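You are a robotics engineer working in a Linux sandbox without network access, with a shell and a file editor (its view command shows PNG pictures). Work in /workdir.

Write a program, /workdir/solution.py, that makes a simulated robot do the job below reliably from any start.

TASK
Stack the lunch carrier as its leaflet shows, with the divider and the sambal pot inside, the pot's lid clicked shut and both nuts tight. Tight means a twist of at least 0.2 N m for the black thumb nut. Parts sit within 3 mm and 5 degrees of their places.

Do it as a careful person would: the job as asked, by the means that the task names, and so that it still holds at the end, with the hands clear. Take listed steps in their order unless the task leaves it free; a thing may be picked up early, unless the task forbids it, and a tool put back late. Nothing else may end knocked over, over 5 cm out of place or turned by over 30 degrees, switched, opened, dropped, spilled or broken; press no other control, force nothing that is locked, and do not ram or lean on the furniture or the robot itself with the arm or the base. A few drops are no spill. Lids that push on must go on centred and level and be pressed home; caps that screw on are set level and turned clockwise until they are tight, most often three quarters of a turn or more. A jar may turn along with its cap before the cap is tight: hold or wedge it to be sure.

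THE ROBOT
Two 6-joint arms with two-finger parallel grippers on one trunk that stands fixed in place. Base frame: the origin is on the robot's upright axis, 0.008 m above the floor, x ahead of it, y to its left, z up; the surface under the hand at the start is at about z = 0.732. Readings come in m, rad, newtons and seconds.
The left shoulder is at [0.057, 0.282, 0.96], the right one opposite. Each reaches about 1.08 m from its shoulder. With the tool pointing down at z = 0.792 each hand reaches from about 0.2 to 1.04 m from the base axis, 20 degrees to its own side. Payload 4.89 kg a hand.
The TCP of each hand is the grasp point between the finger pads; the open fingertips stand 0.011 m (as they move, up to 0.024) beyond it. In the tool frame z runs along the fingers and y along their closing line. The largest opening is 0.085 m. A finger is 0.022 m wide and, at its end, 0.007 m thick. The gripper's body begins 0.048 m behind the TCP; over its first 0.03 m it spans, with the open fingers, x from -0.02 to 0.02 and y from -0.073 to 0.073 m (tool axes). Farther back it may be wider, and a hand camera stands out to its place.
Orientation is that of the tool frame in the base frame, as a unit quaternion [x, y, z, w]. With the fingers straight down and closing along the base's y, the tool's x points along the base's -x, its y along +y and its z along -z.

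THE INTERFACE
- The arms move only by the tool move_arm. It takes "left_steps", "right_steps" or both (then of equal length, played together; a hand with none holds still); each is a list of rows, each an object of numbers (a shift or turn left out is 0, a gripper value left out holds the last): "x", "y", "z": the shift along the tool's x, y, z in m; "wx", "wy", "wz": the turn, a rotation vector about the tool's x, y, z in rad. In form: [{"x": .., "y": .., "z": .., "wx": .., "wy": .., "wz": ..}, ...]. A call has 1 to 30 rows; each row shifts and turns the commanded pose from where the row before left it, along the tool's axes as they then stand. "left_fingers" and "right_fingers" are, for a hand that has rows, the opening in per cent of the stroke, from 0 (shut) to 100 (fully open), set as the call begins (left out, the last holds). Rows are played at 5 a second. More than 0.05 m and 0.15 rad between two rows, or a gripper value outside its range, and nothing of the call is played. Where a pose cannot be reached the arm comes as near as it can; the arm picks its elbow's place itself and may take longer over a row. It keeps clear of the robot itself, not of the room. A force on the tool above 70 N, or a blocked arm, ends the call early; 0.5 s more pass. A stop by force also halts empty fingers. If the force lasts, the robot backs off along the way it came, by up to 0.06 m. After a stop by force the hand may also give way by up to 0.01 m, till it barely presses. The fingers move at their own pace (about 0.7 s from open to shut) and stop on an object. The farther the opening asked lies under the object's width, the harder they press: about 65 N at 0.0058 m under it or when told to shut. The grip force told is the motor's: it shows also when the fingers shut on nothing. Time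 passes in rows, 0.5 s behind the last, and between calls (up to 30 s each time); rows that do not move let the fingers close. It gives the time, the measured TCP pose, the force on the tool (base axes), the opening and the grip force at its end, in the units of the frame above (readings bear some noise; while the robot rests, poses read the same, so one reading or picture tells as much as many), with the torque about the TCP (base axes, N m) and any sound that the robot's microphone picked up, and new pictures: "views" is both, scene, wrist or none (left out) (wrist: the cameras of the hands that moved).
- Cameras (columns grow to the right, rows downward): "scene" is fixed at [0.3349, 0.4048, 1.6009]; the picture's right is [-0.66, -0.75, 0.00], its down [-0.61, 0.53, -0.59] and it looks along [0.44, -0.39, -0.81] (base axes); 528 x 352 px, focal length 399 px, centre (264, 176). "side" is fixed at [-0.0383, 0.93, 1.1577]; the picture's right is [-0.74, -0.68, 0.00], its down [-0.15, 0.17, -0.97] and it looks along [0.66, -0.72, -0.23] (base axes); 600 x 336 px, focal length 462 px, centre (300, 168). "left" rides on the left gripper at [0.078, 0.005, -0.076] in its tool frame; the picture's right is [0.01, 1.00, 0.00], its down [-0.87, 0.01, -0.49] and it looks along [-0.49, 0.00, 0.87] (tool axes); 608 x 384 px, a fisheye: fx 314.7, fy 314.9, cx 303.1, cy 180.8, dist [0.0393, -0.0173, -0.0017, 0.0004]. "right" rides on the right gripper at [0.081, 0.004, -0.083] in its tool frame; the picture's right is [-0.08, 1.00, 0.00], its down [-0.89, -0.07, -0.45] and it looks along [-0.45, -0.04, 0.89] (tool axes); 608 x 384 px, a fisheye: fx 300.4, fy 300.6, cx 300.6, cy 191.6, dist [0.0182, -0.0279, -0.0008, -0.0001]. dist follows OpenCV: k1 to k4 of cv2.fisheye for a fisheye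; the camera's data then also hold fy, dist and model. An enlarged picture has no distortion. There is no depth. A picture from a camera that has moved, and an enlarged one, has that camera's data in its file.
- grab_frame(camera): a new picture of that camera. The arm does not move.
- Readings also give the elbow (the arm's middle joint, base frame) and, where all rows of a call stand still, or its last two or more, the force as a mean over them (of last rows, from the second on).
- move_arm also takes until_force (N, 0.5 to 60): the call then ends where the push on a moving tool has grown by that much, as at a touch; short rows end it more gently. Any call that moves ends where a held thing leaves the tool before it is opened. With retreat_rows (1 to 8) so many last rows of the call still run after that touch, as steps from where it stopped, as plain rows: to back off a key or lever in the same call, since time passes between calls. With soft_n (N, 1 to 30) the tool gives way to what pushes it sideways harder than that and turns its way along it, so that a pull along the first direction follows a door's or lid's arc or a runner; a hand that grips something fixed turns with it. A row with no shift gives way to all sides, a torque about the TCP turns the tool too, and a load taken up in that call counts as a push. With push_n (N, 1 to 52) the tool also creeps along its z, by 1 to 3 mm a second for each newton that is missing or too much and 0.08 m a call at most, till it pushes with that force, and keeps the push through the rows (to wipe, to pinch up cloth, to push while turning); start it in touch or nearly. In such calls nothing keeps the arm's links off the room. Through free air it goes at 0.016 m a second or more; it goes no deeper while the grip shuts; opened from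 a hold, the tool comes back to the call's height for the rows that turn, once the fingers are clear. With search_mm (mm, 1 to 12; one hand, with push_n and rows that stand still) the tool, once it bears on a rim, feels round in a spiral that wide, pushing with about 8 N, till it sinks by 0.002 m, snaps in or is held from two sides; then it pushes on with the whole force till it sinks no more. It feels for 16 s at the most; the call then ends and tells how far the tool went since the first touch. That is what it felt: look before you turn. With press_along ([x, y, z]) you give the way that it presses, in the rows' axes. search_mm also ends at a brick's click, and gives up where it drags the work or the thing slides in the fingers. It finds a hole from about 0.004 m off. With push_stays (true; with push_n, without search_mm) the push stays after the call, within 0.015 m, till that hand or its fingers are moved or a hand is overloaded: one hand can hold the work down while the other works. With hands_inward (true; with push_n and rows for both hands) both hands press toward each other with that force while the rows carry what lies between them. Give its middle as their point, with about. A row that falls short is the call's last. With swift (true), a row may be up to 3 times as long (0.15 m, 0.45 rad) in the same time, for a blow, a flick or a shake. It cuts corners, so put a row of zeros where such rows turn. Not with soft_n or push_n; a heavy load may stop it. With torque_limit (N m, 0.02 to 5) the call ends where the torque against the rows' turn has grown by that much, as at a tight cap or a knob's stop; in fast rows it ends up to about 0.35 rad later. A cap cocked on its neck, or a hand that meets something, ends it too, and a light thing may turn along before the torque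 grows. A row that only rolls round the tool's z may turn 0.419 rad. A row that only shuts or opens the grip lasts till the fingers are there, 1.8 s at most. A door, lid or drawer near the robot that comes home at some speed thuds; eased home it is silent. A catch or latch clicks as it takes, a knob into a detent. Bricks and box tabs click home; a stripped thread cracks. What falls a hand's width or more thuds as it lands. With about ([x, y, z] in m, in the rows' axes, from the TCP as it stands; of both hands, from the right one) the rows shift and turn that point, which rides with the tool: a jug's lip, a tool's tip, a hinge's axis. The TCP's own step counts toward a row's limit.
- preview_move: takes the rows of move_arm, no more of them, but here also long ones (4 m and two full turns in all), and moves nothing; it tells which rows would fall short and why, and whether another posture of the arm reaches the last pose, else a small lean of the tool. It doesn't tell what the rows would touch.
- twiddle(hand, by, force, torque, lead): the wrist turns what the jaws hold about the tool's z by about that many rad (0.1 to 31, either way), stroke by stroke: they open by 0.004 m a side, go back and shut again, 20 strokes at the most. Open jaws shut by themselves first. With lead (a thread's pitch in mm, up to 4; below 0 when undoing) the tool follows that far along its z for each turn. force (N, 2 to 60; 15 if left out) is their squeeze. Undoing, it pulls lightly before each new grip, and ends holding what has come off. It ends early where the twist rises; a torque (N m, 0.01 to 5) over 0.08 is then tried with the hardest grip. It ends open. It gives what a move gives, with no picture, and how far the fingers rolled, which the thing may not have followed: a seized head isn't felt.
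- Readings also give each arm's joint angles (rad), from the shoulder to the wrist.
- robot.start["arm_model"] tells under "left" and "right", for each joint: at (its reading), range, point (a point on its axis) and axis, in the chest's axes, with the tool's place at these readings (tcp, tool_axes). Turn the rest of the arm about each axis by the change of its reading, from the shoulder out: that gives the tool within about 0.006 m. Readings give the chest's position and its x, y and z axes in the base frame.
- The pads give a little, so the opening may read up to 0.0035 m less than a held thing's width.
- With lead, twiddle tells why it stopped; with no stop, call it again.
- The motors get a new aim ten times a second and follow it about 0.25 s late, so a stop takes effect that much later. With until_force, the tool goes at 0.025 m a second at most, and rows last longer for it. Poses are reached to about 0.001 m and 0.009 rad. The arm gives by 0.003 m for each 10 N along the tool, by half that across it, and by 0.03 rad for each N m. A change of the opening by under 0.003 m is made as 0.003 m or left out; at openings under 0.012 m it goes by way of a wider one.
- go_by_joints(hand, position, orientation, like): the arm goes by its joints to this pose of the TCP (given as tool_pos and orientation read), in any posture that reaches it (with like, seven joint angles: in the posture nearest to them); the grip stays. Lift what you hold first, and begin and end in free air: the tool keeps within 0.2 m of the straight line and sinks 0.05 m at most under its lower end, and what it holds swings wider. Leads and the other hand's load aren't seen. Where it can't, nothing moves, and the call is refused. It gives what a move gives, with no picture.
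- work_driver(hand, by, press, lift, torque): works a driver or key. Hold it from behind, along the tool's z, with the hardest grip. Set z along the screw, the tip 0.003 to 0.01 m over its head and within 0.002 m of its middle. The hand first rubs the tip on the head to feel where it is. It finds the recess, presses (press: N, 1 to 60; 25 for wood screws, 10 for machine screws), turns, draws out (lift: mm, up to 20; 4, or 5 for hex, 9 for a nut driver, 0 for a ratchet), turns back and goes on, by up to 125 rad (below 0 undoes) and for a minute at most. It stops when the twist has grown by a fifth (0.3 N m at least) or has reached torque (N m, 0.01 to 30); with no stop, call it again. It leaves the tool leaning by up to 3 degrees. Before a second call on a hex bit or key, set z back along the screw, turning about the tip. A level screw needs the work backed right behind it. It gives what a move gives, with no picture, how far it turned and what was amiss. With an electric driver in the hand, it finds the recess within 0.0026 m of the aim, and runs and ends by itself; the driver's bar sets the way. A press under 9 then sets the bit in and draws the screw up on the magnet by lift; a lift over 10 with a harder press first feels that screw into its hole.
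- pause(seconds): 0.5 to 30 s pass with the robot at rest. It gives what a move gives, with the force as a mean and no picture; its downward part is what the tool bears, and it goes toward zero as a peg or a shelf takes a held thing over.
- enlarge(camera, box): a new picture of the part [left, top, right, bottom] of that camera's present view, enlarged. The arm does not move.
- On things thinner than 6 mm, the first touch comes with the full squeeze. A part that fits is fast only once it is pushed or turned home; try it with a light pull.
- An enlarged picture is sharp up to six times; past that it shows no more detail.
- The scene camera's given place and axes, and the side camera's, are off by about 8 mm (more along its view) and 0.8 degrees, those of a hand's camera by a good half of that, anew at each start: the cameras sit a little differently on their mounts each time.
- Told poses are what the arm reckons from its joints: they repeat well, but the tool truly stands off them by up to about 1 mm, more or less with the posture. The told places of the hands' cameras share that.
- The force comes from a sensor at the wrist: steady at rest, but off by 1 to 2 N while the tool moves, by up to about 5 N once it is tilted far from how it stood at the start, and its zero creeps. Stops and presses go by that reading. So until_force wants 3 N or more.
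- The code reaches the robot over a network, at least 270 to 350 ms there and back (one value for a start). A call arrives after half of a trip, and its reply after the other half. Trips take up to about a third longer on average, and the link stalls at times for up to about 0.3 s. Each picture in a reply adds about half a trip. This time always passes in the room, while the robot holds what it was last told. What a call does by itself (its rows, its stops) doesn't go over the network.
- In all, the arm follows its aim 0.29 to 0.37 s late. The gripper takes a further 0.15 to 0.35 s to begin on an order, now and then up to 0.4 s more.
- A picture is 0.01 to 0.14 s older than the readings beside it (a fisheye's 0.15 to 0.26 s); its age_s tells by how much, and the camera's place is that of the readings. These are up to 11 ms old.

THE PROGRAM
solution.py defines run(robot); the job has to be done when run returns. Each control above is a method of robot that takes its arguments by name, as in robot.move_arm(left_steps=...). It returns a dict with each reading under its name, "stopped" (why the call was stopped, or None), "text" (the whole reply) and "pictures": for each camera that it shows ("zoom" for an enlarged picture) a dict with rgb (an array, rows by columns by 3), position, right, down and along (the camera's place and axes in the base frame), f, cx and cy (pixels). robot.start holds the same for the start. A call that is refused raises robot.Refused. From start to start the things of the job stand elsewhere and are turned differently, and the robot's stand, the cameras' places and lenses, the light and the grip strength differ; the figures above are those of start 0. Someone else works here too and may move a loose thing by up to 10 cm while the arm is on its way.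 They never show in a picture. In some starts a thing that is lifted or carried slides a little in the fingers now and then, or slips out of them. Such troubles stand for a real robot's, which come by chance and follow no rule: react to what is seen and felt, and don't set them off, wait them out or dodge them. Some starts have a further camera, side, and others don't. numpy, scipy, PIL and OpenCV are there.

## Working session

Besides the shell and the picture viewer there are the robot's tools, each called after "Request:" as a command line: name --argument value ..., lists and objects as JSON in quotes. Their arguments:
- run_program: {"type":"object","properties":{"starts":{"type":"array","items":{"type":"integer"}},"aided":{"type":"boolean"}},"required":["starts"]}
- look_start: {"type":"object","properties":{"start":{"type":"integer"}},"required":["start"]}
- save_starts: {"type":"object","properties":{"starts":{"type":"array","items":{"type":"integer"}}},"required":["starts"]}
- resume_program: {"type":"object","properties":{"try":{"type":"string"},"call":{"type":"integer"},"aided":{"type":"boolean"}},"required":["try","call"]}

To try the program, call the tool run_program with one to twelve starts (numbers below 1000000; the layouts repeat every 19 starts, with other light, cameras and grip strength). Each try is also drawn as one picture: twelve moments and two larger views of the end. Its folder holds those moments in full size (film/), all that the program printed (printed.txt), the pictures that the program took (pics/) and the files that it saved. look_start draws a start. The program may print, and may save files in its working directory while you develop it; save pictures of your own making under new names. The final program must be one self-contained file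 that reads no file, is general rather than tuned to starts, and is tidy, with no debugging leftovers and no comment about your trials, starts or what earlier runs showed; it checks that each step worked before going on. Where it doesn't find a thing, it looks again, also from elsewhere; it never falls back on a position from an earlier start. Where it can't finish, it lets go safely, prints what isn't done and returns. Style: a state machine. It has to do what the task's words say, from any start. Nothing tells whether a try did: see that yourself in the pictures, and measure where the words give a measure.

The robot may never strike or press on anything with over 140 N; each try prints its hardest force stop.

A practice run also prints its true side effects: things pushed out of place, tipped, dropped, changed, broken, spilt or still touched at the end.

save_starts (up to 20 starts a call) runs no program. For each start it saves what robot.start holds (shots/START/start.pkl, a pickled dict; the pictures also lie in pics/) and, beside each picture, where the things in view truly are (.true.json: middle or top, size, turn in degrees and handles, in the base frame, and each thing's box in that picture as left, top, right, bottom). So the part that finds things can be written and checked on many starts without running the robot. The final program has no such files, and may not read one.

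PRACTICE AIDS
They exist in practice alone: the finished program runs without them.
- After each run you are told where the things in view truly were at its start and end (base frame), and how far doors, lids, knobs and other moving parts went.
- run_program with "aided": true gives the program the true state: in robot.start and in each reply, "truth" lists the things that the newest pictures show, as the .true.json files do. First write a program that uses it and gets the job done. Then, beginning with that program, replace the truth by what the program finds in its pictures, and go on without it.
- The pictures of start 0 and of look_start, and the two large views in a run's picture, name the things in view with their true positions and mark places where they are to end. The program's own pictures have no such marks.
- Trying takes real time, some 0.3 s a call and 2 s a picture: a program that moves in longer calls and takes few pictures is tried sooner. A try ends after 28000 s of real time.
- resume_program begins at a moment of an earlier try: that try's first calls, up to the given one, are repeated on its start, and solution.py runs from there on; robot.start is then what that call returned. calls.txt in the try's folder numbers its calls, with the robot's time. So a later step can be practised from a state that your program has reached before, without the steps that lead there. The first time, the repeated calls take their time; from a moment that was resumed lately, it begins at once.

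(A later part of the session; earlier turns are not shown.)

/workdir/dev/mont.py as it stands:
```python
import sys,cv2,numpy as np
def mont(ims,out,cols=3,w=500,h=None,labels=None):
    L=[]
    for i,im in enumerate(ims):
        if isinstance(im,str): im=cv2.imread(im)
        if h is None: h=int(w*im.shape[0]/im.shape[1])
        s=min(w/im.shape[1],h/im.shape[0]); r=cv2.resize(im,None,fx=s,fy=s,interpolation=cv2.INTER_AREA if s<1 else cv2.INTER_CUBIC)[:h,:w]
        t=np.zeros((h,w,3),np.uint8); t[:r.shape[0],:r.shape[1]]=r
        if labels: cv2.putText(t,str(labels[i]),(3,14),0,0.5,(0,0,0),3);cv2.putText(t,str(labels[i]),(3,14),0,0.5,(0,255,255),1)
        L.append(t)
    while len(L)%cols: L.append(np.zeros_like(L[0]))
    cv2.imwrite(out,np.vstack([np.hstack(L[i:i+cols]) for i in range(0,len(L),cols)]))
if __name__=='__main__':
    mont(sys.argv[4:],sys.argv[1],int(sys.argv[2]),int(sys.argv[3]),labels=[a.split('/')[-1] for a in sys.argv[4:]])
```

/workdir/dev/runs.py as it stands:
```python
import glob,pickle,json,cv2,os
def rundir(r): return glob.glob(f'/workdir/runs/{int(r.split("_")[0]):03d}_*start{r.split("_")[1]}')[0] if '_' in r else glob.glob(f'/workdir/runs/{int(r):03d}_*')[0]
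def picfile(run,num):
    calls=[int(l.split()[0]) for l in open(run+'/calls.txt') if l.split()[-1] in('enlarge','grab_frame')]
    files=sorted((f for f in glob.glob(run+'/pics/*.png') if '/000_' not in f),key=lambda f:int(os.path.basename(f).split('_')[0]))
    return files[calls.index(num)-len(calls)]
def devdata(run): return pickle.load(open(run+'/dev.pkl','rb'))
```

```bash
cd /workdir && cat src/45*.py src/48*.py
```

```text
# ---------------------------------------------------------------- planning ways, views and grips

GAPE = 15.0         # mm by which the fingers open wider than what they are to take
SLACK = 7.0         # and than what they let go
APPROACH = 0.045    # the straight last part of the way to a grip


def clearance(blocks, poses, cloud, least=20.0):
    """The least distance (mm, up to `least`) between a cloud of points and the hand's boxes at any of these poses."""
    corners = np.vstack([block.corners() for block in blocks])
    low, high = corners.min(axis=0), corners.max(axis=0)
    for pose in poses:
        local = apply(inverse(pose), cloud) / MM
        local = local[np.all((local > low - least) & (local < high + least), axis=1)]
        least = min(block.distances(local).min(initial=least) for block in blocks)
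    return least


def route(hand, goal, cloud):
    """Waypoints to a goal: straight where that is free, else up, across and down."""
    def above(pose, z):
        heights = [height for height in (pose[2, 3] + 0.06, z) if pose[2, 3] < height <= z]
        return [pose] + [hand.drawn_in(at_height(pose, height)) for height in heights]

    blocks = hand.blocks()
    for z in np.arange(min(hand.pose[2, 3], goal[2, 3], 1.1), 1.12, 0.012):
        up, down = above(hand.pose, z), above(goal, z)
        if clearance(blocks, between(up[-1], down[-1], 0.015), cloud) > 13:
            break
    corners = [side[-1:] * (len(side) > 1) for side in (up, down)]
    return up[1:] + corners[0] + corners[1] + down[::-1]


def viewpoints(hand, marks, facing, cloud, distance):
    """Two poses, turned like `facing` and well apart, from which the camera sees most of the marks."""
    middle, blocks, options = marks.mean(axis=0), hand.blocks(), []
    for ahead in (0.35, 0.2, 0.5, 0.05, 0.65):
        for aside in (-0.28, 0.28, 0, -0.52, 0.52, -0.72, 0.72):
            sight = hand.bracket[:3, 3] + distance * unit([-np.tan(ahead), np.tan(aside), 1])
            pose = hand.kept_in(shifted(facing, middle - apply(facing, sight)), middle - 0.04 * hand.side * Y)
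            while clearance(blocks, between(pose, shifted(pose, 0.1 * Z), 0.03), cloud) < 18:
                pose = hand.drawn_in(shifted(pose, 0.01 * Z))
            view = hand.view_from(pose)
            seen = view.shows(view.project(marks), 12)
            if hand.load is not None:
                seen &= ~hand.load.at(pose @ hand.load.pose).covers(marks, view.eye)
            worth = seen.mean() - 0.1 * abs(ahead - 0.35) - 0.3 * max(abs(aside) - 0.28, 0)
            options.append((worth - 0.5 * np.linalg.norm(view.eye - middle), unit(view.eye - middle), pose))
    pair = max(((a, b) for a in options for b in options),
               key=lambda pair: pair[0][0] + pair[1][0] + 1.5 * min(np.linalg.norm(pair[0][1] - pair[1][1]), 0.45))
    return sorted((option[2] for option in pair), key=lambda pose: gap(pose, hand.pose)[0])


def crowding(room):
    """The cost of working with so many millimetres of room."""
    return np.inf if room < 1 else (max(10 - room, 0) / 6) ** 2


def best_seat(hand, step, carrier, in_hand, cloud):
    """The cost and the yaw of the handiest way to set down a part that lies in the hand like this."""
    blocks = hand.blocks((step.part.width * carrier.scale + SLACK) * MM)
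    seat = step.seat + 0.5 * step.proud * Z
    best = np.inf, 0.0
    for yaw in np.radians(np.arange(0, 360, 10 if step.part.is_round else 180)):
        tool = upright(carrier.point(seat), yaw_of(carrier.pose) + yaw) @ inverse(in_hand)
        over = shifted(tool, (ROD_TOP + 10 - seat[2]) * MM * carrier.scale * Z)
        cost = 0.06 * hand_yaw(tool) ** 2 + (0 if hand.reaches(over) else 1 + 50 * gap(over, hand.drawn_in(over))[0])
        if cost < best[0] and hand.reaches(tool):
            best = min(best, (cost + crowding(clearance(blocks, between(tool, over, 0.02), cloud)), yaw))
    return best


def grip_pose(part, body, middle, yaw, lean):
    """The tool's pose for a grip; with a lean, the lower corners of the pads go no deeper than without."""
    depth = (part.depth * body.scale - 9 * abs(np.sin(lean))) / np.cos(lean) * MM
    beyond = fingertip(part.width * MM * body.scale)
    return body.pose @ hand_pose(np.multiply(middle, MM * body.scale), yaw, lean) @ frame((depth - beyond) * Z)


def grips(part, body):
    """The ways to take a part: a cost, the tool's pose, and a label shared by those that set it down alike."""
    for index, (middle, yaw, cost) in enumerate(part.holds):
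        for lean in (0, 0.15, 0.3, 0.45, 0.53, 0.6, -0.3):
            tool = grip_pose(part, body, middle, yaw, lean)
            yield cost + 0.8 * abs(lean) + 0.06 * hand_yaw(tool) ** 2, tool, (0 if part.is_round else index, lean)


def best_grip(hand, step, body, carrier, cloud):
    """The cost and the tool's pose of the grip that leaves most room, both here and on the carrier."""
    blocks = hand.blocks((step.part.width * body.scale + GAPE) * MM)
    best, seat_costs = (np.inf, None), {}
    for cost, tool, label in sorted(grips(step.part, body), key=lambda grip: grip[0]):
        before = tool @ frame(-APPROACH * Z)
        if cost >= best[0] or not all(hand.reaches(pose) for pose in (tool, before, shifted(tool, APPROACH * Z))):
            continue
        if label not in seat_costs:
            seat_costs[label] = best_seat(hand, step, carrier, inverse(tool) @ body.pose, cloud)[0]
        cost += seat_costs[label] + 20 * hand.overhang(before, body.position)
        if cost < best[0]:
            cost += crowding(clearance(blocks, between(tool, before, 0.02), cloud))
        if cost < best[0]:
            best = cost, tool
    return best


@dataclass
class Stroke:
    """A clockwise turn of the tool, from a pose, round the upright through a point."""
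    start: np.ndarray
    axis: np.ndarray
    angle: float
    lean: float

    def at(self, angle):
        return frame(self.axis) @ turn(-angle * Z) @ frame(-self.axis) @ self.start

    def angle_of(self, pose):
        return wrap(hand_yaw(self.start) - hand_yaw(pose))

    def moved(self, by):
        return replace(self, start=shifted(self.start, by), axis=self.axis + by)


def best_stroke(hand, nut, cloud):
    """The cost and the course of the longest, most upright stroke round a nut on its seat."""
    blocks = hand.blocks((NUT.width * nut.scale + SLACK) * MM)
    best = np.inf, None
    for lean in (0, 0.1, 0.2, 0.35, 0.5):
        poses = []
        for yaw in np.arange(2.2, -2.2, -0.075):
            pose = grip_pose(NUT, nut, 12 * Z, yaw, lean)
            free = hand.reaches(shifted(pose, 0.025 * Z)) and clearance(blocks, [pose], cloud) > 4
            poses = poses + [pose] if free else []
            if len(poses) > 6 and 2 * lean + 10 / len(poses) < best[0]:
                best = 2 * lean + 10 / len(poses), Stroke(poses[0], nut.position, 0.075 * (len(poses) - 1), lean)
    return best


def best_hold(hand, carrier, cloud, turner, stroke):
    """The cost and the tool's pose with which shut fingers bear on the green lid, well clear of the turning hand."""
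    blocks, options = hand.blocks(0.1 * MM), []
    local = carrier.local(cloud)
    cloud = cloud[(local[:, 2] > LID_TOP + 2) | (np.linalg.norm(local[:, :2], axis=1) > 66)]
    turning = [stroke.at(angle) for angle in np.linspace(0, stroke.angle, 5)]
    swept = np.vstack([Body(turner.blocks(0.035), pose).cloud()[::3] for pose in turning])
    spine = np.vstack([turner.spine(pose) for pose in turning])
    places = carrier.point(circle_of(LID_TOP * Z, 48, 18))
    for place, yaw, lean in product(places, np.arange(0.3, 1.9, 0.3), np.arange(0.35, 1.15, 0.15)):
        pose = hand_pose(place, -hand.side * yaw, lean) @ frame((-9 * MM, 0, -fingertip(0)))
        apart = np.linalg.norm(hand.spine(pose)[:, None] - spine, axis=2).min()
        if apart > 0.15 and hand.reaches(shifted(pose, 0.03 * Z)):
            options.append((lean + (max(0.2 - apart, 0) / 0.05) ** 2 + 20 * hand.overhang(pose), pose))
    best = np.inf, None
    for cost, pose in sorted(options, key=lambda option: option[0]):
        if cost < best[0]:
            way = [pose, shifted(pose, 0.015 * Z), shifted(pose, 0.015 * Z) @ frame(-0.04 * Z)]
            cost += crowding(clearance(blocks, way, cloud)) + crowding(clearance(blocks, way, swept, 40) / 2 - 10)
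        if cost < best[0]:
            best = cost, pose
    return best


# ---------------------------------------------------------------- what is known of the table

class Scene:
    """The carrier with what is stacked on it, and the likeliest places of the parts that are still loose."""

    def __init__(self):
        self.carrier = None
        self.done, self.to_do = [], leaflet()
        self.guesses = {}

    @property
    def table(self):
        return self.carrier.position[2]

    def on_carrier(self, solids):
        return Body(solids, self.carrier.pose, self.carrier.scale)

    def stack(self, added=(), but=None):
        """The carrier with what is on it, with some more solids, or without the part of one step."""
        latest = {step.place: step for step in self.done if but is None or step.place != but.place}
        solids = [solid.moved(step.raised * Z) if step.raised else solid for step in latest.values() for solid in step.solids]
        return self.on_carrier(GREEN_TIN.solids + solids + list(added))

    def top_storey(self):
        """The topmost tin or lid, and the height (mm) from which its cues count."""
        storeys = [(step.part, step.seat[2]) for step in self.done if step.part.ears]
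        return storeys[-1] if storeys else (GREEN_TIN, BASE_HEIGHT - TIN_HEIGHT)

    def stack_marks(self):
        """Points that a view of the carrier should take in."""
        part, base = self.top_storey()
        tips = [circle_of((side * ROD_X, 0, ROD_TOP), 9, 6) for side in (-1, 1)]
        return self.carrier.point(np.vstack(tips + [circle_of((base + part.height) * Z, 72)]))

    def loose(self):
        wanted = Counter(step.part for step in self.to_do if step.action == "fit")
        return [body for part, bodies in self.guesses.items() for body in bodies[:wanted[part]]]

    def cloud(self, but=None):
        """Points on everything that the hands have to keep clear of."""
        bodies = [] if self.carrier is None else [self.stack()] + self.loose()
        return np.vstack([np.zeros((0, 3))] + [body.cloud() for body in bodies if body is not but])

    def on_top(self, part, views):
        """Where these views of the carrier show the part lying in its topmost tin or on its lid."""
        top, base = self.top_storey()
        middle = self.carrier.point((PLATE if top is GREEN_TIN else base + FLOOR) * Z)
        found = spot(part, views, middle[:2] - 0.06, middle[:2] + 0.06, [middle[2]], [self.carrier.scale], 2)
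        return [body for body in found if body.match > part.faintest and not part.ears]

    def add_guesses(self, part, bodies):
        self.guesses[part] = sorted(self.guesses[part] + bodies, key=lambda body: -body.match)

    def take_stock(self, hand, views):
        """Notes where the views show this hand's parts; large parts go first, since they hide look-alikes."""
        parts = {step.part for step in self.to_do if step.hand == hand.name and step.action == "fit"}
        self.guesses.update({part: [] for part in parts})
        for part in sorted(parts, key=LARGE_FIRST.index):
            others = np.vstack([body.cloud()[:, :2] for body in [self.carrier] + self.loose()])
            found = spot(part, views, *hand.field(self.carrier), [self.table, self.table + 0.01], [self.carrier.scale], 6)
            found = [body for body in found if body.match > part.faintest and has_colour(part, body, views)]
            for body in found:
                body.match -= 0.3 * (np.linalg.norm(others - body.position[:2], axis=1).min() < 10 * MM)
            self.add_guesses(part, found)
            log("stock", part.name, [(b.position.round(3).tolist(), round(float(b.match), 2)) for b in self.guesses[part]])  #DEV
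```

```bash
cd /workdir && sed -n 1,300p src/50*.py
```

```text
# ---------------------------------------------------------------- the job

TABLE_HEIGHTS = (0.73, 0.745)
SCALES = (0.93, 0.97, 1.01, 1.05)
STATIONS = [(0.5, 0.36), (0.76, 0.32), (0.5, 0.06), (0.68, 0.04)]
FOUND = 0.55        # the share of its edges that a thing has to show to be recognised,
CONFIRMED = 0.45    # the share that will do for a part where it is expected,
STILL_THERE = 0.3   # and for the whole stack, many of whose edges are faint
PATIENCE = 8        # setbacks in one step before the job is given up
NEAR_SEAT = 2.5     # mm over its seat from which on a nut may come down at any stroke
OVERRUN = 4.0       # mm of thread past its seat after which a nut is taken to be turning idly
NUDGE = 0.12        # rad: the steps in which a nut is tightened


class State(Enum):
    CALIBRATE = auto()
    FIND_CARRIER = auto()
    SEARCH = auto()
    FIND_PART = auto()
    PICK = auto()
    INSPECT = auto()
    CARRY = auto()
    ALIGN = auto()
    INSERT = auto()
    RELEASE = auto()
    PRESS = auto()
    REACH_NUT = auto()
    STEADY = auto()
    RUN_DOWN = auto()
    TIGHTEN = auto()
    LET_UP = auto()
    CHECK = auto()
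    PUT_BACK = auto()
    FINISH = auto()
    GIVE_UP = auto()
    END = auto()


def widened(points, by):
    middle = points.mean(axis=0)
    return points + by * unit(points - middle)


def is_tight(twists):
    return any(np.sum(np.greater(twists, twist)) >= count for twist, count in TIGHT.items())


class Job:
    """Each state is the method of the same name; it returns the next state or raises a Setback."""

    def __init__(self, robot):
        self.robot = robot
        self.hands = {name: Hand(robot, name) for name in ("left", "right")}
        self.scene = Scene()
        self.setbacks = Counter()
        self.interrupted = State.FIND_PART
        self.sweeps = {}
        self.carrier_views = []
        self.target = self.seat = None
        self.stroke = self.hold = None

    @property
    def tries(self):
        """How often the present step has been set back."""
        return self.setbacks[len(self.scene.done)]

    @property
    def step(self):
        return self.scene.to_do[0]

    @property
    def hand(self):
        return self.hands[self.step.hand]

    def other(self, hand):
        return self.hands["left" if hand.name == "right" else "right"]

    def size(self, millimetres):
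        return millimetres * MM * self.scene.carrier.scale

    def run(self, state=State.CALIBRATE):
        while state is not State.END:
            enter(self, state)  #DEV
            try:
                state = getattr(self, state.name.lower())()
            except Setback as setback:
                state = self.recover(state, setback)
            except self.robot.Refused as refusal:
                state = self.recover(state, Setback(refusal))

    def recover(self, state, setback):
        print(f"{state.name.lower()}: {setback}")
        log("SETBACK", setback)  #DEV
        self.setbacks[len(self.scene.done)] += 1
        if state in (State.FINISH, State.GIVE_UP):
            return State.END
        lost = self.hand.load and not self.hand.grips_something
        if lost:
            self.hand.load = None
        self.stroke = None
        if self.tries > PATIENCE:
            return State.GIVE_UP
        if self.hold is not None:
            return State.LET_UP
        if setback.state is State.FIND_CARRIER:
            self.interrupted = state
        return State.SEARCH if lost else setback.state or state

    # ---- moves and looks that several states use

    def travel(self, hand, goal, **options):
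        hand.move(*route(hand, goal, self.scene.cloud()), **options)

    def park(self, hand):
        home = hand_pose((0.44, SIDE_ROOM[hand.name] * hand.side, 1.05))
        if gap(hand.pose, home)[0] > 0.02:
            self.travel(hand, home, rest=0)

    def make_room(self, hand):
        self.park(self.other(hand))

    def sweep(self, hand):
        """Pictures of this hand's side of the table; after each setback they are taken from other places."""
        self.make_room(hand)
        change = 0.07 * np.sin(2.2 * self.setbacks.total())
        views = []
        for x, y in STATIONS:
            station = hand_pose((x - abs(change) / 2, (y + change) * hand.side, 1.045), 6 * change)
            self.travel(hand, hand.kept_in(station))
            views.append(hand.look())
        return views

    def two_views(self, hand, marks, facing=hand_pose((0, 0, 0))):
        views = []
        for pose in viewpoints(hand, marks, facing, self.scene.cloud(), 0.22):
            self.travel(hand, pose)
            views += screened([hand.zoom(widened(marks, 6 * MM))], [hand.held] if hand.load else [])
        return views

    def measure_carrier(self, hand, facing, added=()):
        scene = self.scene
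        self.carrier_views = views = self.two_views(hand, scene.stack_marks(), facing)
        stack = fit(scene.stack(added, but=self.step), views, leeway(4, 1.5, 0, 0.04), 5 * MM)
        stack = polish(stack, views, leeway(2, 1, 0, 0.02))
        note("stack", stack, views)  #DEV
        if stack.match < STILL_THERE:
            raise Setback("the carrier isn't where it was", State.FIND_CARRIER)
        scene.carrier = scene.carrier.at(stack.pose)

    def measure_load(self, views):
        """Finds how the part lies in the fingers; tells how far that is from how it was thought to lie."""
        hand, before = self.hand, self.hand.held
        held = in_fingers(self.step.part, before, hand.pose, hand.opening, views)
        note("load", held, views, twist_of=inverse(hand.pose) @ held.pose @ inverse(hand.load.pose))  #DEV
        if held.match < CONFIRMED or not hand.grips_something:
            raise Setback(f"the {self.step.part.name} isn't in the fingers as it should be", State.PUT_BACK)
        hand.load = held.at(inverse(hand.pose) @ held.pose)
        return np.linalg.norm(held.corners() - before.corners(), axis=1).max()

    def over_seat(self, height):
        """The tool's pose that holds the part so many millimetres over its seat."""
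        return shifted(self.seat, self.size(height) * Z) @ inverse(self.hand.load.pose)

    def choose_seat(self):
        scene, step = self.scene, self.step
        cost, yaw = best_seat(self.hand, step, scene.carrier, self.hand.load.pose, scene.stack().cloud())
        log("seat", cost, yaw)  #DEV
        self.seat = upright(scene.carrier.point(step.seat), yaw_of(scene.carrier.pose) + yaw)

    def look_at_seat(self, proud):
        """Measures the carrier and the part set on it, which may stand so far (mm) over its seat.

        After a setback it looks from another side."""
        hand, step, scene = self.hand, self.step, self.scene
        diagonal = wrap(yaw_of(scene.carrier.pose) + np.pi / 4, np.pi / 2)
        facing = hand_pose((0, 0, 0), diagonal - np.copysign(np.pi / 2, diagonal) * (self.tries % 2))
        self.make_room(hand)
        self.measure_carrier(hand, facing, [] if proud else step.solids)
        views = screened(self.carrier_views, [scene.stack(but=step)])
        self.seat = upright(scene.carrier.point(step.seat), yaw_of(scene.carrier.pose))
        rough, fine = leeway(3, 3, 0.05, 0.05), leeway(2, 2, 0.03, 0.02)
        if step.part is DIVIDER:    # its ends are hidden in the slots
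            rough[1] = fine[1] = 0
        guess = Body(step.part.solids, self.seat, scene.carrier.scale)
        body = best_of(fit(guess.at(shifted(self.seat, by * MM * Z)), views, rough) for by in np.arange(0, proud + 7, 3))
        body = polish(body, views, fine)
        note("check", body, views, twist_of=inverse(self.seat) @ body.pose)  #DEV
        return body

    def sits(self, body, proud):
        """Whether the part is in its place, or no more than so many millimetres over it."""
        off = inverse(self.seat) @ body.pose
        angle = tilt_of(off) if self.step.part.is_round else gap(self.seat, body.pose)[1]
        doubt = self.step.part.doubt
        return (body.match > CONFIRMED and np.linalg.norm(off[:2, 3]) < 3 * MM and angle < 0.07
                and -doubt < off[2, 3] / MM < proud + doubt)

    def seated_part(self, proud):
        """The part in its place. If two looks show that it isn't, it has to be taken again."""
        for _ in range(2):
            body = self.look_at_seat(proud)
            if self.sits(body, proud):
                self.step.raised = (self.step.part is NUT) * (body.position[2] - self.seat[2, 3]) / self.size(1)
                return body
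            self.setbacks[len(self.scene.done)] += 1
        raise Setback(f"the {self.step.part.name} isn't in its place",
                      State.SEARCH if self.step.action == "fit" else State.REACH_NUT)

    def let_go(self):
        hand, part = self.hand, self.step.part
        hand.set_fingers(max(self.size(part.width) + SLACK * MM, 14 * MM))
        hand.load = None
        hand.move(hand.pose @ frame(-self.size(2 * part.depth + 12) * Z), stride=8 * MM, rest=0)

    def keep_steady(self):
        """Keeps up the other hand's push on the lid; it is harder after each setback."""
        hand, holder = self.hand, self.other(self.hand)
        if hand.reply["time"] > holder.reply["time"]:
            holder.read(hand.reply)
        if not holder.bear_down(20 + 2 * self.tries):
            raise Setback("the steadying hand has lost the lid")

    def swing_back(self, turned):
        """Lets go of the nut and returns to where the stroke begins."""
        hand = self.hand
        if not hand.grips_something:
            raise Setback("the nut has left the fingers")
        hand.swing(self.stroke, -turned, self.size(NUT.width) + SLACK * MM)
        self.step.raised -= PITCH * turned / (2 * np.pi)

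    # ---- states

    def calibrate(self):
        for hand in self.hands.values():
            if hand.name in self.sweeps:
                continue
            sweep, views, station = self.sweep(hand), [], at_height(hand.pose, 1.01)[:3, 3]
            pads, tool = View(hand.enlarged(apply(hand.pose, [(0, -0.058, -0.01), (0, 0.058, -0.01)]))), hand.pose
            for yaw in (-0.55, -1.6, 1.6, 0.55):
                hand.move(hand_pose(station, yaw))
                views.append(hand.zoom(apply(hand.pose, circle_of((-0.06, 0, 0.25), 0.17))))
            mount = calibrate(views + sweep, Level(station - 0.3, station + 0.3, 0.75, 0.7 * MM), pads, tool)
            if mount is None:
                raise Setback(f"the {hand.name} camera's place couldn't be measured")
            hand.mount, self.sweeps[hand.name] = mount, sweep
            for view in sweep:
                view.pose = view.told @ mount
        return State.FIND_CARRIER

    def find_carrier(self):
        scene, first = self.scene, self.scene.carrier is None
        hand = self.other(self.hand) if self.hand.load else self.hand
        top, base = scene.top_storey()
        storeys = [solid.moved(step.seat) for step in scene.done if step.part.ears for solid in step.part.core]
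        ears = [solid.moved(step.seat) for step in scene.done
                for solid in (step.part.core if step.part is HANDLE else step.part.ears)]
        whole = Part("carrier", GREEN_TIN.core + storeys, top.cues, RODS + ears)
        views = sum(self.sweeps.values(), []) if first and not self.setbacks else self.sweep(hand)
        tables, scales = (TABLE_HEIGHTS, SCALES) if first else ([scene.table], [scene.carrier.scale])
        lift = base * MM * np.mean(scales)
        last = scene.carrier
        for guess in spot(top, views, (0.45, -0.25), (0.98, 0.28), np.add(tables, lift), scales, 4):
            if top is GREEN_TIN and not has_colour(top, guess, views):
                continue
            scene.carrier = Body(GREEN_TIN.solids, shifted(guess.pose, -lift * Z), guess.scale)
            marks = scene.carrier.point(np.vstack([circle_of(z * Z, 80) for z in (BASE_HEIGHT, ROD_TOP)]))
            close = []
            for aside in np.linspace(-0.075, 0.075, 4):
                hand.move(hand.drawn_in(hand_pose(scene.carrier.position + (-0.03, aside, 0.25 if first else 0.3))))
                close.append(hand.zoom(marks))
            body = locate(whole, scene.carrier, close, 0.03 if first else 0.0)
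            note("carrier", body, close)  #DEV
            if body.match > (STILL_THERE if storeys else FOUND) and tilt_of(body.pose) < 0.03:
                scene.carrier = Body(GREEN_TIN.solids, body.pose, body.scale)
                break
        else:
            scene.carrier = last
            raise Setback("the carrier wasn't found")
        if first:
            for name, sweep in self.sweeps.items():
                scene.take_stock(self.hands[name], sweep)
        return self.interrupted

    def search(self):
        """Looks for the part on the table, and on the carrier, where it may have been left or fallen."""
        hand, step, scene = self.hand, self.step, self.scene
        hand.set_fingers(FULL_OPENING)
        body = self.look_at_seat(step.proud + 1)
        if self.sits(body, step.proud) and self.target is not None:
            return State.PRESS if step.part is ORANGE_LID else State.CHECK
        scene.take_stock(hand, self.sweep(hand))
        if self.target is not None:
            near_seat = [body] if body.match > FOUND else []
            scene.add_guesses(step.part, near_seat + scene.on_top(step.part, self.carrier_views))
        return State.FIND_PART

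    def find_part(self):
        hand, part = self.hand, self.step.part
```

```bash
cd /workdir && sed -n 301,560p src/50*.py; cat dev/harness.py dev/build.py
```

```text
        self.make_room(hand)
        hand.set_fingers(self.size(part.width) + GAPE * MM)
        guesses = self.scene.guesses[part]
        for guess in [guess for guess in guesses if guess.match > 0.8 * guesses[0].match]:
            views = self.two_views(hand, widened(guess.corners(), 8 * MM + (0.02 if part.ears else 0)))
            body = locate(part, guess, views)
            note("part", body, views, likeness=likeness(part, body, views))  #DEV
            if body.match > FOUND and likeness(part, body, views) > part.faintest:
                guesses[0] = self.target = body
                return State.PICK
            guesses.pop(0)
        raise Setback(f"the {part.name} isn't where it was seen", State.SEARCH)

    def pick(self):
        hand, part, body = self.hand, self.step.part, self.target
        cost, grip = best_grip(hand, self.step, body, self.scene.carrier, self.scene.cloud(but=body))
        if grip is None:
            raise Setback(f"there is no room to take the {part.name}", State.SEARCH)
        self.travel(hand, grip @ frame(-APPROACH * Z))
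        view = hand.zoom(widened(body.corners(), 8 * MM))
        near = fit(body, [view], leeway(2, 0.3, 0, 0.02), 2.5 * MM)
        note("near", near, [view], cost=cost, moved=(near.position - body.position) / MM)  #DEV
        if near.match < CONFIRMED or gap(near.pose, body.pose)[0] > 3 * MM:
            raise Setback(f"the {part.name} has been moved", State.SEARCH)
        before = hand.pose
        if hand.feel((near.pose @ inverse(body.pose) @ grip, 5 * MM)):
            hand.move(before)
            raise Setback(f"the fingers met something on the way to the {part.name}", State.SEARCH)
        if not hand.grip(self.size(part.width), part.squeezes):
            self.let_go()
            raise Setback(f"the fingers missed the {part.name}", State.FIND_PART)
        in_hand = inverse(hand.pose) @ near.pose
        hand.load, hand.heard = near.at(flat_in_pads(in_hand) if part is DIVIDER else in_hand), ""
        self.scene.guesses[part].pop(0)
        hand.move(shifted(hand.pose, APPROACH * Z), stride=0.01)
        self.measure_load([hand.zoom(widened(hand.held.corners(), 8 * MM))])
        return State.INSPECT

    def inspect(self):
        """The divider is edge-on to the camera of the hand that holds it, so the other hand looks at its face."""
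        if self.step.part is not DIVIDER:
            return State.CARRY
        hand, other = self.hand, self.other(self.hand)
        self.travel(hand, hand_pose((0.56, 0.08 * hand.side, 1.04)), rest=0)
        marks = widened(hand.held.corners(), 15 * MM)
        facing = hand_pose((0, 0, 0), hand.side * np.pi / 2, 0.7)
        sight = other.bracket[:3, 3] + 0.3 * unit([-0.35, 0, 1])
        other.move(shifted(facing, marks.mean(axis=0) - apply(facing, sight)))
        hand.read(other.reply)
        views = screened([other.zoom(marks)], [Body(hand.blocks(hand.opening), hand.pose)])
        self.park(other)
        starts = [hand.pose @ frame(by * MM * Z) @ turn(angle * Y) @ hand.load.pose
                  for by in (0, 8) for angle in np.linspace(-0.4, 0.4, 9)]
        held = best_of(fit(hand.held.at(start), views, np.array([0, 5 * MM, 5 * MM, 0.08, 0, 0, 0]), 6 * MM)
                       for start in starts)
        note("inspect", held, views, twist_of=inverse(hand.held.pose) @ held.pose)  #DEV
        hand.load = held.at(inverse(hand.pose) @ held.pose)
        self.measure_load([hand.zoom(widened(hand.held.corners(), 8 * MM))])
        return State.CARRY

    def carry(self):
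        self.make_room(self.hand)
        self.choose_seat()
        self.measure_carrier(self.hand, self.over_seat(0))
        self.choose_seat()
        return State.ALIGN

    def align(self):
        hand, step, scene = self.hand, self.step, self.scene
        self.measure_load([hand.zoom(widened(hand.held.corners(), 8 * MM))])
        self.travel(hand, hand.drawn_in(self.over_seat(ROD_TOP + 16 - step.seat[2])), rest=0)
        hand.move(self.over_seat(step.entry + 12), stride=0.015)
        views = [hand.zoom(widened(np.vstack([hand.held.corners(), hand.held.corners() - 0.025 * Z]), 6 * MM))]
        if self.measure_load(views) > 3 * MM:
            raise Setback(f"the {step.part.name} has slid in the fingers")
        others = [scene.on_carrier([solid for solid in scene.stack().solids if solid not in step.host])]
        views = screened(screened(views, [hand.held]) + self.carrier_views, others)
        host = polish(scene.on_carrier(step.host), views, leeway(1.5, 1, 0, 0.01))
        note("host", host, views, moved=(host.position - scene.carrier.position) / MM)  #DEV
        one = fit(host, views[:1], leeway(1.5, 0, 0, 0.003), 1.5 * MM)  #DEV
        note("host1", one, views[:1], moved=(one.position - host.position) / MM)  #DEV
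        if host.match < CONFIRMED:
            raise Setback("the carrier isn't where it was", State.CARRY)
        yaw = yaw_of(hand.held.pose)
        if not step.part.is_round:
            yaw += wrap(yaw_of(host.pose) - yaw, np.pi)
        self.seat = upright(host.point(step.seat), yaw)
        return State.INSERT

    def insert(self):
        """Lowers the part into its place by feel; a nut that lands on the rod's tip is tried close by."""
        hand, step, aim = self.hand, self.step, self.seat
        legs = [(step.entry + 2, 2)] + [(step.entry - 6, 2), (6, 5)] * (step.entry > 20)
        legs.append((-1 if step.part is POT else -6, 2))
        around = np.vstack([circle_of(0, 0.8 * MM, 6)[[0, 2, 4, 1, 3, 5]], circle_of(0, 1.5 * MM, 10)])
        hand.move(self.over_seat(step.entry + 9), self.over_seat(step.entry + 5))
        for aside in [np.zeros(3)] + list(around) * (step.part is NUT):
            clear = at_height(hand.pose, self.over_seat(step.entry + 3.5)[2, 3])
            self.seat = shifted(aim, aside)
            hand.feel((clear, 3 * MM), *[(self.over_seat(height), stride * MM) for height, stride in legs])
            height = (hand.held.position[2] - self.seat[2, 3]) / self.size(1)
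            log("inserted", height, six(inverse(aim) @ hand.held.pose))  #DEV
            if height < step.proud + step.part.doubt + 1 or not hand.grips_something:
                return State.RELEASE
        note("stopped", hand.held, [hand.zoom(widened(hand.held.corners(), 20 * MM))])  #DEV
        hand.move(self.over_seat(max(height, step.entry) + 12), stride=5 * MM)
        raise Setback(f"the {step.part.name} was stopped {height:.0f} mm over its seat", State.INSPECT)

    def release(self):
        self.let_go()
        return State.PRESS if self.step.part is ORANGE_LID else State.CHECK

    def press(self):
        """Presses the middle of the pot's lid with the shut fingers, harder and harder until it clicks."""
        def clicked():
            return "snap" in hand.heard or "click" in hand.heard

        hand, yaw = self.hand, hand_yaw(self.hand.pose)
        lid = self.seated_part(self.step.proud)
        hand.set_fingers(0)
        top = hand_pose(lid.point(CAP_HEIGHT * Z) + fingertip(0) * Z, yaw)
        self.travel(hand, shifted(top, 0.02 * Z))
        free, pushes = hand.force[2], 0
        hand.feel((shifted(top, -5 * MM * Z), 2 * MM))
        while not clicked() and hand.force[2] - free < 56 and pushes < 20:
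            hand.play([{"z": MM}] * 3)
            pushes += 1
        hand.play([{"z": -3 * MM}] * (pushes + 7))
        if not clicked():
            raise Setback("the pot's lid didn't click")
        return State.CHECK

    def reach_nut(self):
        """Chooses which hand turns the nut and which steadies the carrier, and sets the fingers round the nut."""
        step, scene, plans = self.step, self.scene, []
        for hand in self.hands.values():
            nut = Body(NUT.solids, frame(scene.carrier.point(step.seat)), scene.carrier.scale)
            cost, stroke = best_stroke(hand, nut, scene.stack(but=step).cloud())
            if stroke:
                more, hold = best_hold(self.other(hand), scene.carrier, scene.stack().cloud(), hand, stroke)
                plans.append((cost + more, hand.name, stroke, hold))
        _, step.hand, stroke, hold = min(plans, default=(0, step.hand, None, None))
        if hold is None:
            raise Setback("there is no room to turn the nut", State.FIND_CARRIER)
        hand = self.hand
        hand.set_fingers(self.size(NUT.width) + SLACK * MM)
        seen = self.seated_part(step.proud).position
        error = np.r_[(seen + self.seat[:3, 3])[:2] / 2, self.seat[2, 3]] - nut.position
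        self.stroke, self.hold = stroke.moved(error), shifted(hold, error)
        log("stroke", hand.name, stroke.angle, hand_yaw(stroke.start), stroke.lean, "hold", hand_yaw(hold), np.pi - tilt_of(hold))  #DEV
        self.travel(hand, hand.drawn_in(shifted(self.stroke.start, 0.035 * Z)), rest=0)
        hand.move(shifted(self.stroke.start, 0.025 * Z))
        if hand.feel((self.stroke.start, 3 * MM)):
            raise Setback("the fingers met something on the way to the nut")
        return State.STEADY

    def steady(self):
        """The other hand comes down on the green lid, so that the carrier can't turn along with the nut."""
        holder, over = self.other(self.hand), shifted(self.hold, 0.015 * Z)
        holder.move(holder.kept_in(over @ frame(-0.12 * Z), wrist_of(over)), width=0, rest=0)
        holder.move(over @ frame(-0.04 * Z), over, stride=0.02)
        if not holder.feel((shifted(self.hold, -8 * MM * Z), 3 * MM)):
            raise Setback("the steadying hand didn't find the lid")
        return State.RUN_DOWN

    def run_down(self):
        """Turns the nut stroke by stroke, slowly near its seat, until it resists; one that is only started stays short."""
        hand, step, stroke = self.hand, self.step, self.stroke
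        starting = step.action == "start"
        while step.raised > (NEAR_SEAT if starting else -OVERRUN):
            self.keep_steady()
            free = hand.twist_about(stroke.axis)
            stopped = hand.swing(stroke, stroke.angle, 0, 0.41 if step.raised > NEAR_SEAT else 0.07, torque_limit=0.35)
            resists = stopped or hand.twist_about(stroke.axis) - free > SNUG
            log("tq", hand.twist_about(stroke.axis) - free + 9 * stopped, hand.borne, self.other(hand).borne)  #DEV
            self.swing_back(stroke.angle_of(hand.pose) if stopped else stroke.angle)
            if resists:
                return State.LET_UP if starting else State.TIGHTEN
            if np.linalg.norm(hand.borne[:2]) > 4:
                raise Setback("the nut has drifted against the open fingers")
        if not starting:
            raise Setback("the nut turns without coming down")
        return State.LET_UP

    def tighten(self):
        """Nudges the nut on, and reads the twist that it bears at rest, until it is tight."""
        hand, stroke, twists = self.hand, self.stroke, []
        while self.step.raised > -OVERRUN:
            free, turned = hand.twist_about(stroke.axis), 0.0
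            while turned + NUDGE <= stroke.angle and not is_tight(twists):
                self.keep_steady()
                if hand.swing(stroke, NUDGE, None if turned else 0):
                    raise Setback("the nut has jammed or left the fingers")
                twists.append(hand.twist_about(stroke.axis) - free)
                turned += NUDGE
                log("tq", twists[-1], hand.borne, self.other(hand).borne)  #DEV
            self.swing_back(turned)
            if is_tight(twists):
                return State.LET_UP
            if max(twists[-3:]) < SNUG / 2:
                return State.RUN_DOWN
        raise Setback("the nut doesn't get tight")

    def let_up(self):
        hand, holder = self.hand, self.other(self.hand)
        hold, self.hold = self.hold, None
        if self.stroke is None:
            hand.set_fingers(self.size(NUT.width) + SLACK * MM)
        if gap(holder.pose, hold)[0] < 0.06:
            over = shifted(holder.pose, 0.025 * Z)
            holder.move(over, stride=8 * MM, rest=0)
            holder.move(over @ frame(-0.04 * Z), holder.kept_in(over @ frame(-0.12 * Z), wrist_of(over)), rest=0)
        hand.move(shifted(hand.pose, 0.025 * Z), stride=8 * MM, rest=0)
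        return State.CHECK if self.stroke else State.REACH_NUT

    def check(self):
        step, scene = self.step, self.scene
        self.seated_part(step.proud if step.part is NUT and step.action != "tighten" else 0)
        scene.done.append(scene.to_do.pop(0))
        self.target = None
        if not scene.to_do:
            return State.FINISH
        return State.FIND_PART if self.step.action == "fit" else State.REACH_NUT

    def put_back(self):
        """Sets the part down where it was taken."""
        hand = self.hand
        pose = self.target.pose @ inverse(hand.load.pose)
        self.make_room(hand)
        self.travel(hand, shifted(pose, APPROACH * Z))
        hand.feel((shifted(pose, -2 * MM * Z), 3 * MM))
        self.let_go()
        return State.SEARCH

    def finish(self):
        for hand in self.hands.values():
            self.park(hand)
        return State.END

    def give_up(self):
        print("not done:", ", ".join(f"{step.action} the {step.part.name}" for step in self.scene.to_do))
        if self.hold is not None:
            self.let_up()
        if self.hand.load:
            self.put_back()
        for hand in self.hands.values():
            hand.set_fingers(hand.opening + SLACK * MM)
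        return State.FINISH


def run(robot):
    Job(robot).run()


# ================= dev harness
import pickle, base64, time, traceback
np.set_printoptions(precision=2, suppress=True, linewidth=220)
LOG = open('log.txt', 'w'); NOTES = []; STATES = {}
def six(T): return np.r_[T[:3, 3], rotvec_of(T)] * 1e3
def fmt(a): return f'{a:.2f}' if isinstance(a, (float, np.floating)) else str(a)
def log(*a): LOG.write(f'[{SPY.n} {SPY.t:.0f}s] ' + ' '.join(map(fmt, a)) + '\n'); LOG.flush()
def note(tag, body, views, twist_of=None, **kw):
    if twist_of is not None: kw['d'] = six(twist_of)
    NOTES.append(dict(tag=tag, call=SPY.n, pose=body.pose, scale=body.scale, match=body.match, step=len(JOB.scene.done),
                      views=[(v.number, v.pose, getattr(v, 'record', None), body.outline(v)[1].astype(np.float32)) for v in views]))
    log(f'N{len(NOTES) - 1}', tag, 'm', float(body.match), body.position * 1e3, 'yaw', np.degrees(yaw_of(body.pose)), 'tilt', np.degrees(tilt_of(body.pose)), f'sc {body.scale:.4f}' if tag == 'carrier' else '', *[f'{k}={fmt(v)}' for k, v in kw.items()])
class Spy:
    def __init__(s, robot): s.r = robot; s.start = dict(robot.start); s.Refused = robot.Refused; s.n = 0; s.t = 0; s.pics = {}
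    def __getattr__(s, name):
        def call(**kw):
            s.n += 1
            try: o = getattr(s.r, name)(**kw)
            except s.Refused as e: log('REFUSED', name, e); raise
            s.t = o.get('time', s.t)
            for p in (o.get('pictures') or {}).values(): p['number'] = s.n
            if name not in ('enlarge', 'grab_frame'):
                hs = [h for h in ('left', 'right') if h + '_steps' in kw or kw.get('hand') == h]
                extra = {k: v for k, v in o.items() if not k.startswith(('left', 'right', 'chest')) and k not in ('text', 'time', 'pictures', 'truth') and v}
                log('   .', name, {k: (len(v) if k.endswith('steps') else round(v, 2) if isinstance(v, float) else v) for k, v in kw.items()},
                    *[f"{np.array(o[h + '_tool_pos']) * 1e3} F{o[h + '_force']} T{o[h + '_wrist_torque']} o{o[h + '_opening'] * 1e3:.1f} g{o[h + '_grasp_force']}" for h in hs if h + '_force' in o], str(extra or '')[:260])
                TEXT.write(f"--- {s.n}\n{o['text']}\n"); TEXT.flush()
            if o.get('truth'): TRUTH[s.n] = o['truth']
            if HOOK: HOOK(name, kw, o)
            return o
        return call
TEXT = open('text.txt', 'w'); TRUTH = {}
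def snapshot(job, state):
    sc = job.scene; B = lambda b: None if b is None else (b.pose, b.scale, b.match)
    return dict(state=state.name, done=len(sc.done), carrier=B(sc.carrier), seat=job.seat, raised=[s.raised for s in sc.done], who=[s.hand for s in sc.done + sc.to_do], target=B(job.target), stroke=None if job.stroke is None else (job.stroke.start, job.stroke.axis, job.stroke.angle, job.stroke.lean), hold=job.hold,
                guesses={p.name: [B(b) for b in bs] for p, bs in sc.guesses.items()},
                hands={n: dict(mount=h.mount, bracket=h.bracket, load=B(h.load), lens={k: v for k, v in h.lens.items() if k != 'rgb'}) for n, h in job.hands.items()},
                arm_model=SPY.start['arm_model'])
def enter(job, state):
    log('=====', state.name, job.scene.to_do[0].part.name if job.scene.to_do else '', f'cpu {time.process_time():.0f}')
    STATES.setdefault(SPY.n, snapshot(job, state))
    if STOP and STOP(job, state): raise StopIteration
def restore(S):
    SPY.start['arm_model'] = S['arm_model']
    SPY.start.update({k: v for k, v in SPY.pause(seconds=0.5).items() if k != 'pictures'})
    SPY.start['pictures'] = {n: dict(h['lens'], rgb=np.zeros((384, 608, 3), np.uint8)) for n, h in S['hands'].items()}
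    job = Job(SPY); sc = job.scene; steps = sc.to_do
    for s, r in zip(steps, S.get('raised', [])): s.raised = r
    for s, r in zip(steps, S.get('who', [])): s.hand = r
    job.stroke, job.hold = (Stroke(*S['stroke']) if S.get('stroke') else None), S.get('hold')
    sc.done, sc.to_do = steps[:S['done']], steps[S['done']:]
    def B(solids, b):
        if b is None: return None
        r = Body(solids, b[0], b[1]); r.match = b[2]; return r
    sc.carrier = B(GREEN_TIN.solids, S['carrier']); job.seat = S['seat']
    sc.guesses = {p: [B(p.solids, b) for b in S['guesses'].get(p.name, [])] for p in LARGE_FIRST}
    for n, h in S['hands'].items():
        H = job.hands[n]; H.mount, H.bracket = h['mount'], h['bracket']; H.load = B(job.step.part.solids, h['load']) if h['load'] else None
    if sc.to_do:
        job.target = B(job.step.part.solids, S.get('target'))
        if S['state'] == 'PICK': job.target = sc.guesses[job.step.part][0]
    return job, State[S['state']]
HOOK = None; RESUME = None; STOP = None; EXPERIMENT = None
def run(robot):
    global SPY, JOB
    SPY = Spy(robot)
    try:
        if RESUME:
            SPY.n = RESUME[0]; JOB, state = restore(pickle.loads(base64.b64decode(RESUME[1])))
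        else: JOB, state = Job(SPY), State.CALIBRATE
        EXPERIMENT(JOB, state) if EXPERIMENT else JOB.run(state)
    except StopIteration: pass
    except Exception: log(traceback.format_exc()); print(traceback.format_exc()[-500:])
    finally: pickle.dump(dict(notes=NOTES, states=STATES, truth=TRUTH), open('dev.pkl', 'wb'))
"""build.py final | build.py dev [extra.py] [resume RUNDIR CALL]"""
import sys,glob,pickle,base64
a=sys.argv[1:];s=''.join(open(f).read() for f in sorted(glob.glob('/workdir/src/*.py')))
if a[0]=='final': s=''.join(l for l in s.splitlines(True) if '#DEV' not in l)
else:
    s+=open('/workdir/dev/harness.py').read()
    for f in a:
        if f.endswith('.py'): s+=open(f).read()
    if 'resume' in a:
        d,c=a[a.index('resume')+1:][:2]; S=pickle.load(open(f'/workdir/runs/{d}/dev.pkl','rb'))['states'][int(c)]
        s+=f'\nRESUME=({c},{base64.b64encode(pickle.dumps(S))!r})\n'; print(S['state'],S['done'])
compile(s,'s','exec');open('/workdir/solution.py','w').write(s);print(len(s.splitlines()),'lines')
```

```bash
cd /workdir && . dev/env; cat dev/env; cat dev/lib.py | head -60; cat dev/ed.py; ls runs | tail -12; python - <<'E'
import pickle
d=pickle.load(open('runs/018_start24/dev.pkl','rb'))
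T=d['truth'];k=sorted(T)
for kk in k[::-1]:
    r=[t for t in T[kk] if 'divid' in str(t)]
    if r: print(kk,r);break
import json
print(json.dumps(json.load(open('dev/truth.json'))['5'])[:2500])
E
```

```text
export OMP_NUM_THREADS=1 OPENBLAS_NUM_THREADS=1 PYTHONPATH=/workdir/dev:$PYTHONPATH
import sys,glob,pickle,json,time
sys.path.insert(0,'/workdir/dev')
from mont import mont
for _f in sorted(glob.glob('/workdir/src/*.py')): exec(compile(open(_f).read(),_f,'exec'))
np.set_printoptions(precision=2,suppress=True,linewidth=200)
def six(T): return np.r_[T[:3,3],rotvec_of(T)]*1e3
STARTS=[0]+list(range(20,38))
def data(s): return pickle.load(open(glob.glob(f'/workdir/runs/00[56]_start{s}/data.pkl')[0],'rb'))
def mkview(d,M=np.eye(4),hide=True):
    v=View(d['pic'],M)
    if hide: hide_gripper(v,d['tool'],d['opening'])
    return v
def draw(view,bodies,crop=True,gamma=.7,size=608,pad=15,mask=False):
    im=(255*(view.rgb[...,::-1]/255)**gamma).astype(np.uint8)
    if mask: im[view.free==0,2]=160
    P=[b.outline(view)[1] for b in bodies]; lo=np.zeros(2);hi=view.size-1.
    if crop and sum(map(len,P)): A=np.vstack(P);lo=A.min(0)-pad;hi=A.max(0)+pad
    k=size/max(hi-lo)
    im=cv2.warpAffine(im,np.array([[k,0,-k*lo[0]],[0,k,-k*lo[1]]]),(size,size),flags=cv2.INTER_CUBIC)
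    for px,c in zip(P,[(0,255,0),(255,0,255),(0,0,255),(255,255,0)]*5):
        for p in (px-lo)*k: cv2.circle(im,(int(p[0]*16),int(p[1]*16)),10,c,-1,cv2.LINE_AA,4)
    return im
def sharp(b,views,w=.2e-3):
    e=edge_equations(b,views,1e-3)
    if e is None: return 0
    return np.average(np.max(e[2]*np.exp(-.5*(e[1]/np.maximum(w,.5*e[4][:,None]))**2),1),weights=e[3])
def learn(dims,make,items,keys,steps=(.4,.25,.12),reach=1.2e-3,drift=.15e-3):
    """items: [body,views,spread,arg]; coordinate search of dims with refits"""
    def score(keep=False):
        t=0
        for it in items:
            b=fit(Body(make(*it[3:]),it[0].pose,it[0].scale),it[1],it[2],reach,drift); t+=b.match
            if keep: it[0]=b
        return t/len(items)
    best=score(True)
    for st in steps:
        for k in keys:
            v=dims[k]; f={0:score()}
            for i in (-1,1): dims[k]=v+i*st; f[i]=score()
            while True:
                i=max(f,key=f.get)
                if (i-1 in f and i+1 in f) or abs(i)>5: break
                j=i+np.sign(i); dims[k]=v+j*st; f[j]=score()
            d=(f[i+1]-f[i-1])/(2*(2*f[i]-f[i-1]-f[i+1])+1e-9) if abs(i)<=5 else 0
            dims[k]=round(float(v+(i+d)*st),2); best=score(True)
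        print(round(best,3),{k:dims[k] for k in keys},flush=True)
def true_scale(T): return (T['red tin']['size'][0]+T['carrying handle']['size'][0]+sum(T['lid board']['size'][:2])+T['green tin']['size'][0]+T['green tin']['size'][2])/1.258
def true_pose(T,n): return upright([*T[n]['centre'][:2],T[n]['foot_top_z'][0]+(.005 if T[n]['tilt'] else 0)],np.radians(T[n]['yaw']))
from runs import *
def log(*a,**k): pass
note=log
def noteviews(run,n):
    V=[]
    for num,pose,rec,_ in n['views']:
        f=picfile(run,num);p=json.load(open(f[:-3]+'json'));p['rgb']=cv2.imread(f)[...,::-1]
        v=View(p);v.pose=pose;hide_gripper(v,rec[1],rec[2]);v.tool=rec[1];v.opening=rec[2];V.append(v)
    return V
def ed(f,*pairs):
    import glob
    p=glob.glob(f'/workdir/src/{f}*')[0] if f[0].isdigit() else '/workdir/'+f; s=open(p).read()
    for a,b in zip(pairs[::2],pairs[1::2]):
        if '…' in a:
            x,y=a.split('…'); assert s.count(x)==1,(s.count(x),x); i=s.index(x); j=s.index(y,i+len(x)) if y else len(s); s=s[:i]+b+s[j:]
        else: assert s.count(a)==1,(s.count(a),a); s=s.replace(a,b)
    open(p,'w').write(s)
017_start24
017_start26
017_start30
017_start36
017_start37
018_start20
018_start21
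018_start22
018_start23
018_start24
018_start30
018_start32
256 [{'name': 'blue divider', 'centre': [0.863, -0.044, 0.737], 'size': [0.003, 0.123, 0.045], 'yaw': 97.0, 'tilt': 104, 'foot_top_z': [0.73, 0.744]}]
{"green tin": {"centre": [0.742, 0.056, 0.828], "size": [0.171, 0.134, 0.195], "yaw": 87.0, "tilt": 0, "foot_top_z": [0.73, 0.925]}, "blue divider": {"centre": [0.873, -0.358, 0.764], "size": [0.003, 0.123, 0.045], "yaw": 98.0, "tilt": 0, "foot_top_z": [0.741, 0.786]}, "yellow tin": {"centre": [0.606, 0.253, 0.772], "size": [0.179, 0.134, 0.061], "yaw": 45.0, "tilt": 0, "foot_top_z": [0.741, 0.802]}, "sambal pot": {"centre": [0.628, -0.102, 0.752], "size": [0.044, 0.044, 0.033], "yaw": 95.0, "tilt": 16, "foot_top_z": [0.729, 0.775]}, "red tin": {"centre": [0.824, 0.31, 0.772], "size": [0.179, 0.134, 0.061], "yaw": -15.0, "tilt": 0, "foot_top_z": [0.741, 0.802]}, "green lid": {"centre": [0.839, -0.164, 0.755], "size": [0.179, 0.134, 0.027], "yaw": 145.0, "tilt": 0, "foot_top_z": [0.741, 0.768]}, "carrying handle": {"centre": [0.716, -0.218, 0.771], "size": [0.183, 0.024, 0.059], "yaw": 105.0, "tilt": 0, "foot_top_z": [0.741, 0.8]}, "orange lid": {"centre": [0.671, -0.236, 0.747], "size": [0.048, 0.048, 0.013], "yaw": 2.0, "tilt": 0, "foot_top_z": [0.741, 0.754]}, "nut0": {"centre": [0.6, -0.341, 0.738], "size": [0.03, 0.03, 0.016], "yaw": -86.0, "tilt": 0, "foot_top_z": [0.73, 0.746]}, "nut1": {"centre": [0.735, -0.339, 0.749], "size": [0.03, 0.03, 0.016], "yaw": -174.0, "tilt": 0, "foot_top_z": [0.741, 0.757]}, "lid board": {"centre": [0.778, -0.24, 0.743], "size": [0.296, 0.307, 0.025], "yaw": -77.0, "tilt": 0, "foot_top_z": [0.73, 0.756]}, "tin board": {"centre": [0.739, 0.282, 0.736], "size": [0.22, 0.298, 0.011], "yaw": -84.0, "tilt": 0, "foot_top_z": [0.73, 0.741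]}}
```

```bash
cd /workdir && ls runs/018_start24 runs/018_start24/film; ls runs/*.png | tail -3; ls runs/018_start24/pics | tail -30 | tr '\n' ' '; nproc; df -h . | tail -1
```

```text
runs/018_start24:
calls.txt
dev.pkl
film
film.png
log.txt
pics
printed.txt
solution.py
text.txt

runs/018_start24/film:
00_0s.png
01_26s.png
02_47s.png
03_78s.png
04_114s.png
05_149s.png
06_181s.png
07_236s.png
08_295s.png
09_366s.png
10_439s.png
11_539s.png
261_zoom.json 261_zoom.png 263_zoom.json 263_zoom.png 265_zoom.json 265_zoom.png 268_zoom.json 268_zoom.png 270_zoom.json 270_zoom.png 273_right.json 273_right.png 275_right.json 275_right.png 277_right.json 277_right.png 279_right.json 279_right.png 282_zoom.json 282_zoom.png 285_zoom.json 285_zoom.png 287_zoom.json 287_zoom.png 289_zoom.json 289_zoom.png 291_zoom.json 291_zoom.png 293_zoom.json 293_zoom.png 2
/dev/vda        252G  5.0G   77G   7% /ls: cannot access 'runs/*.png': No such file or directory
```

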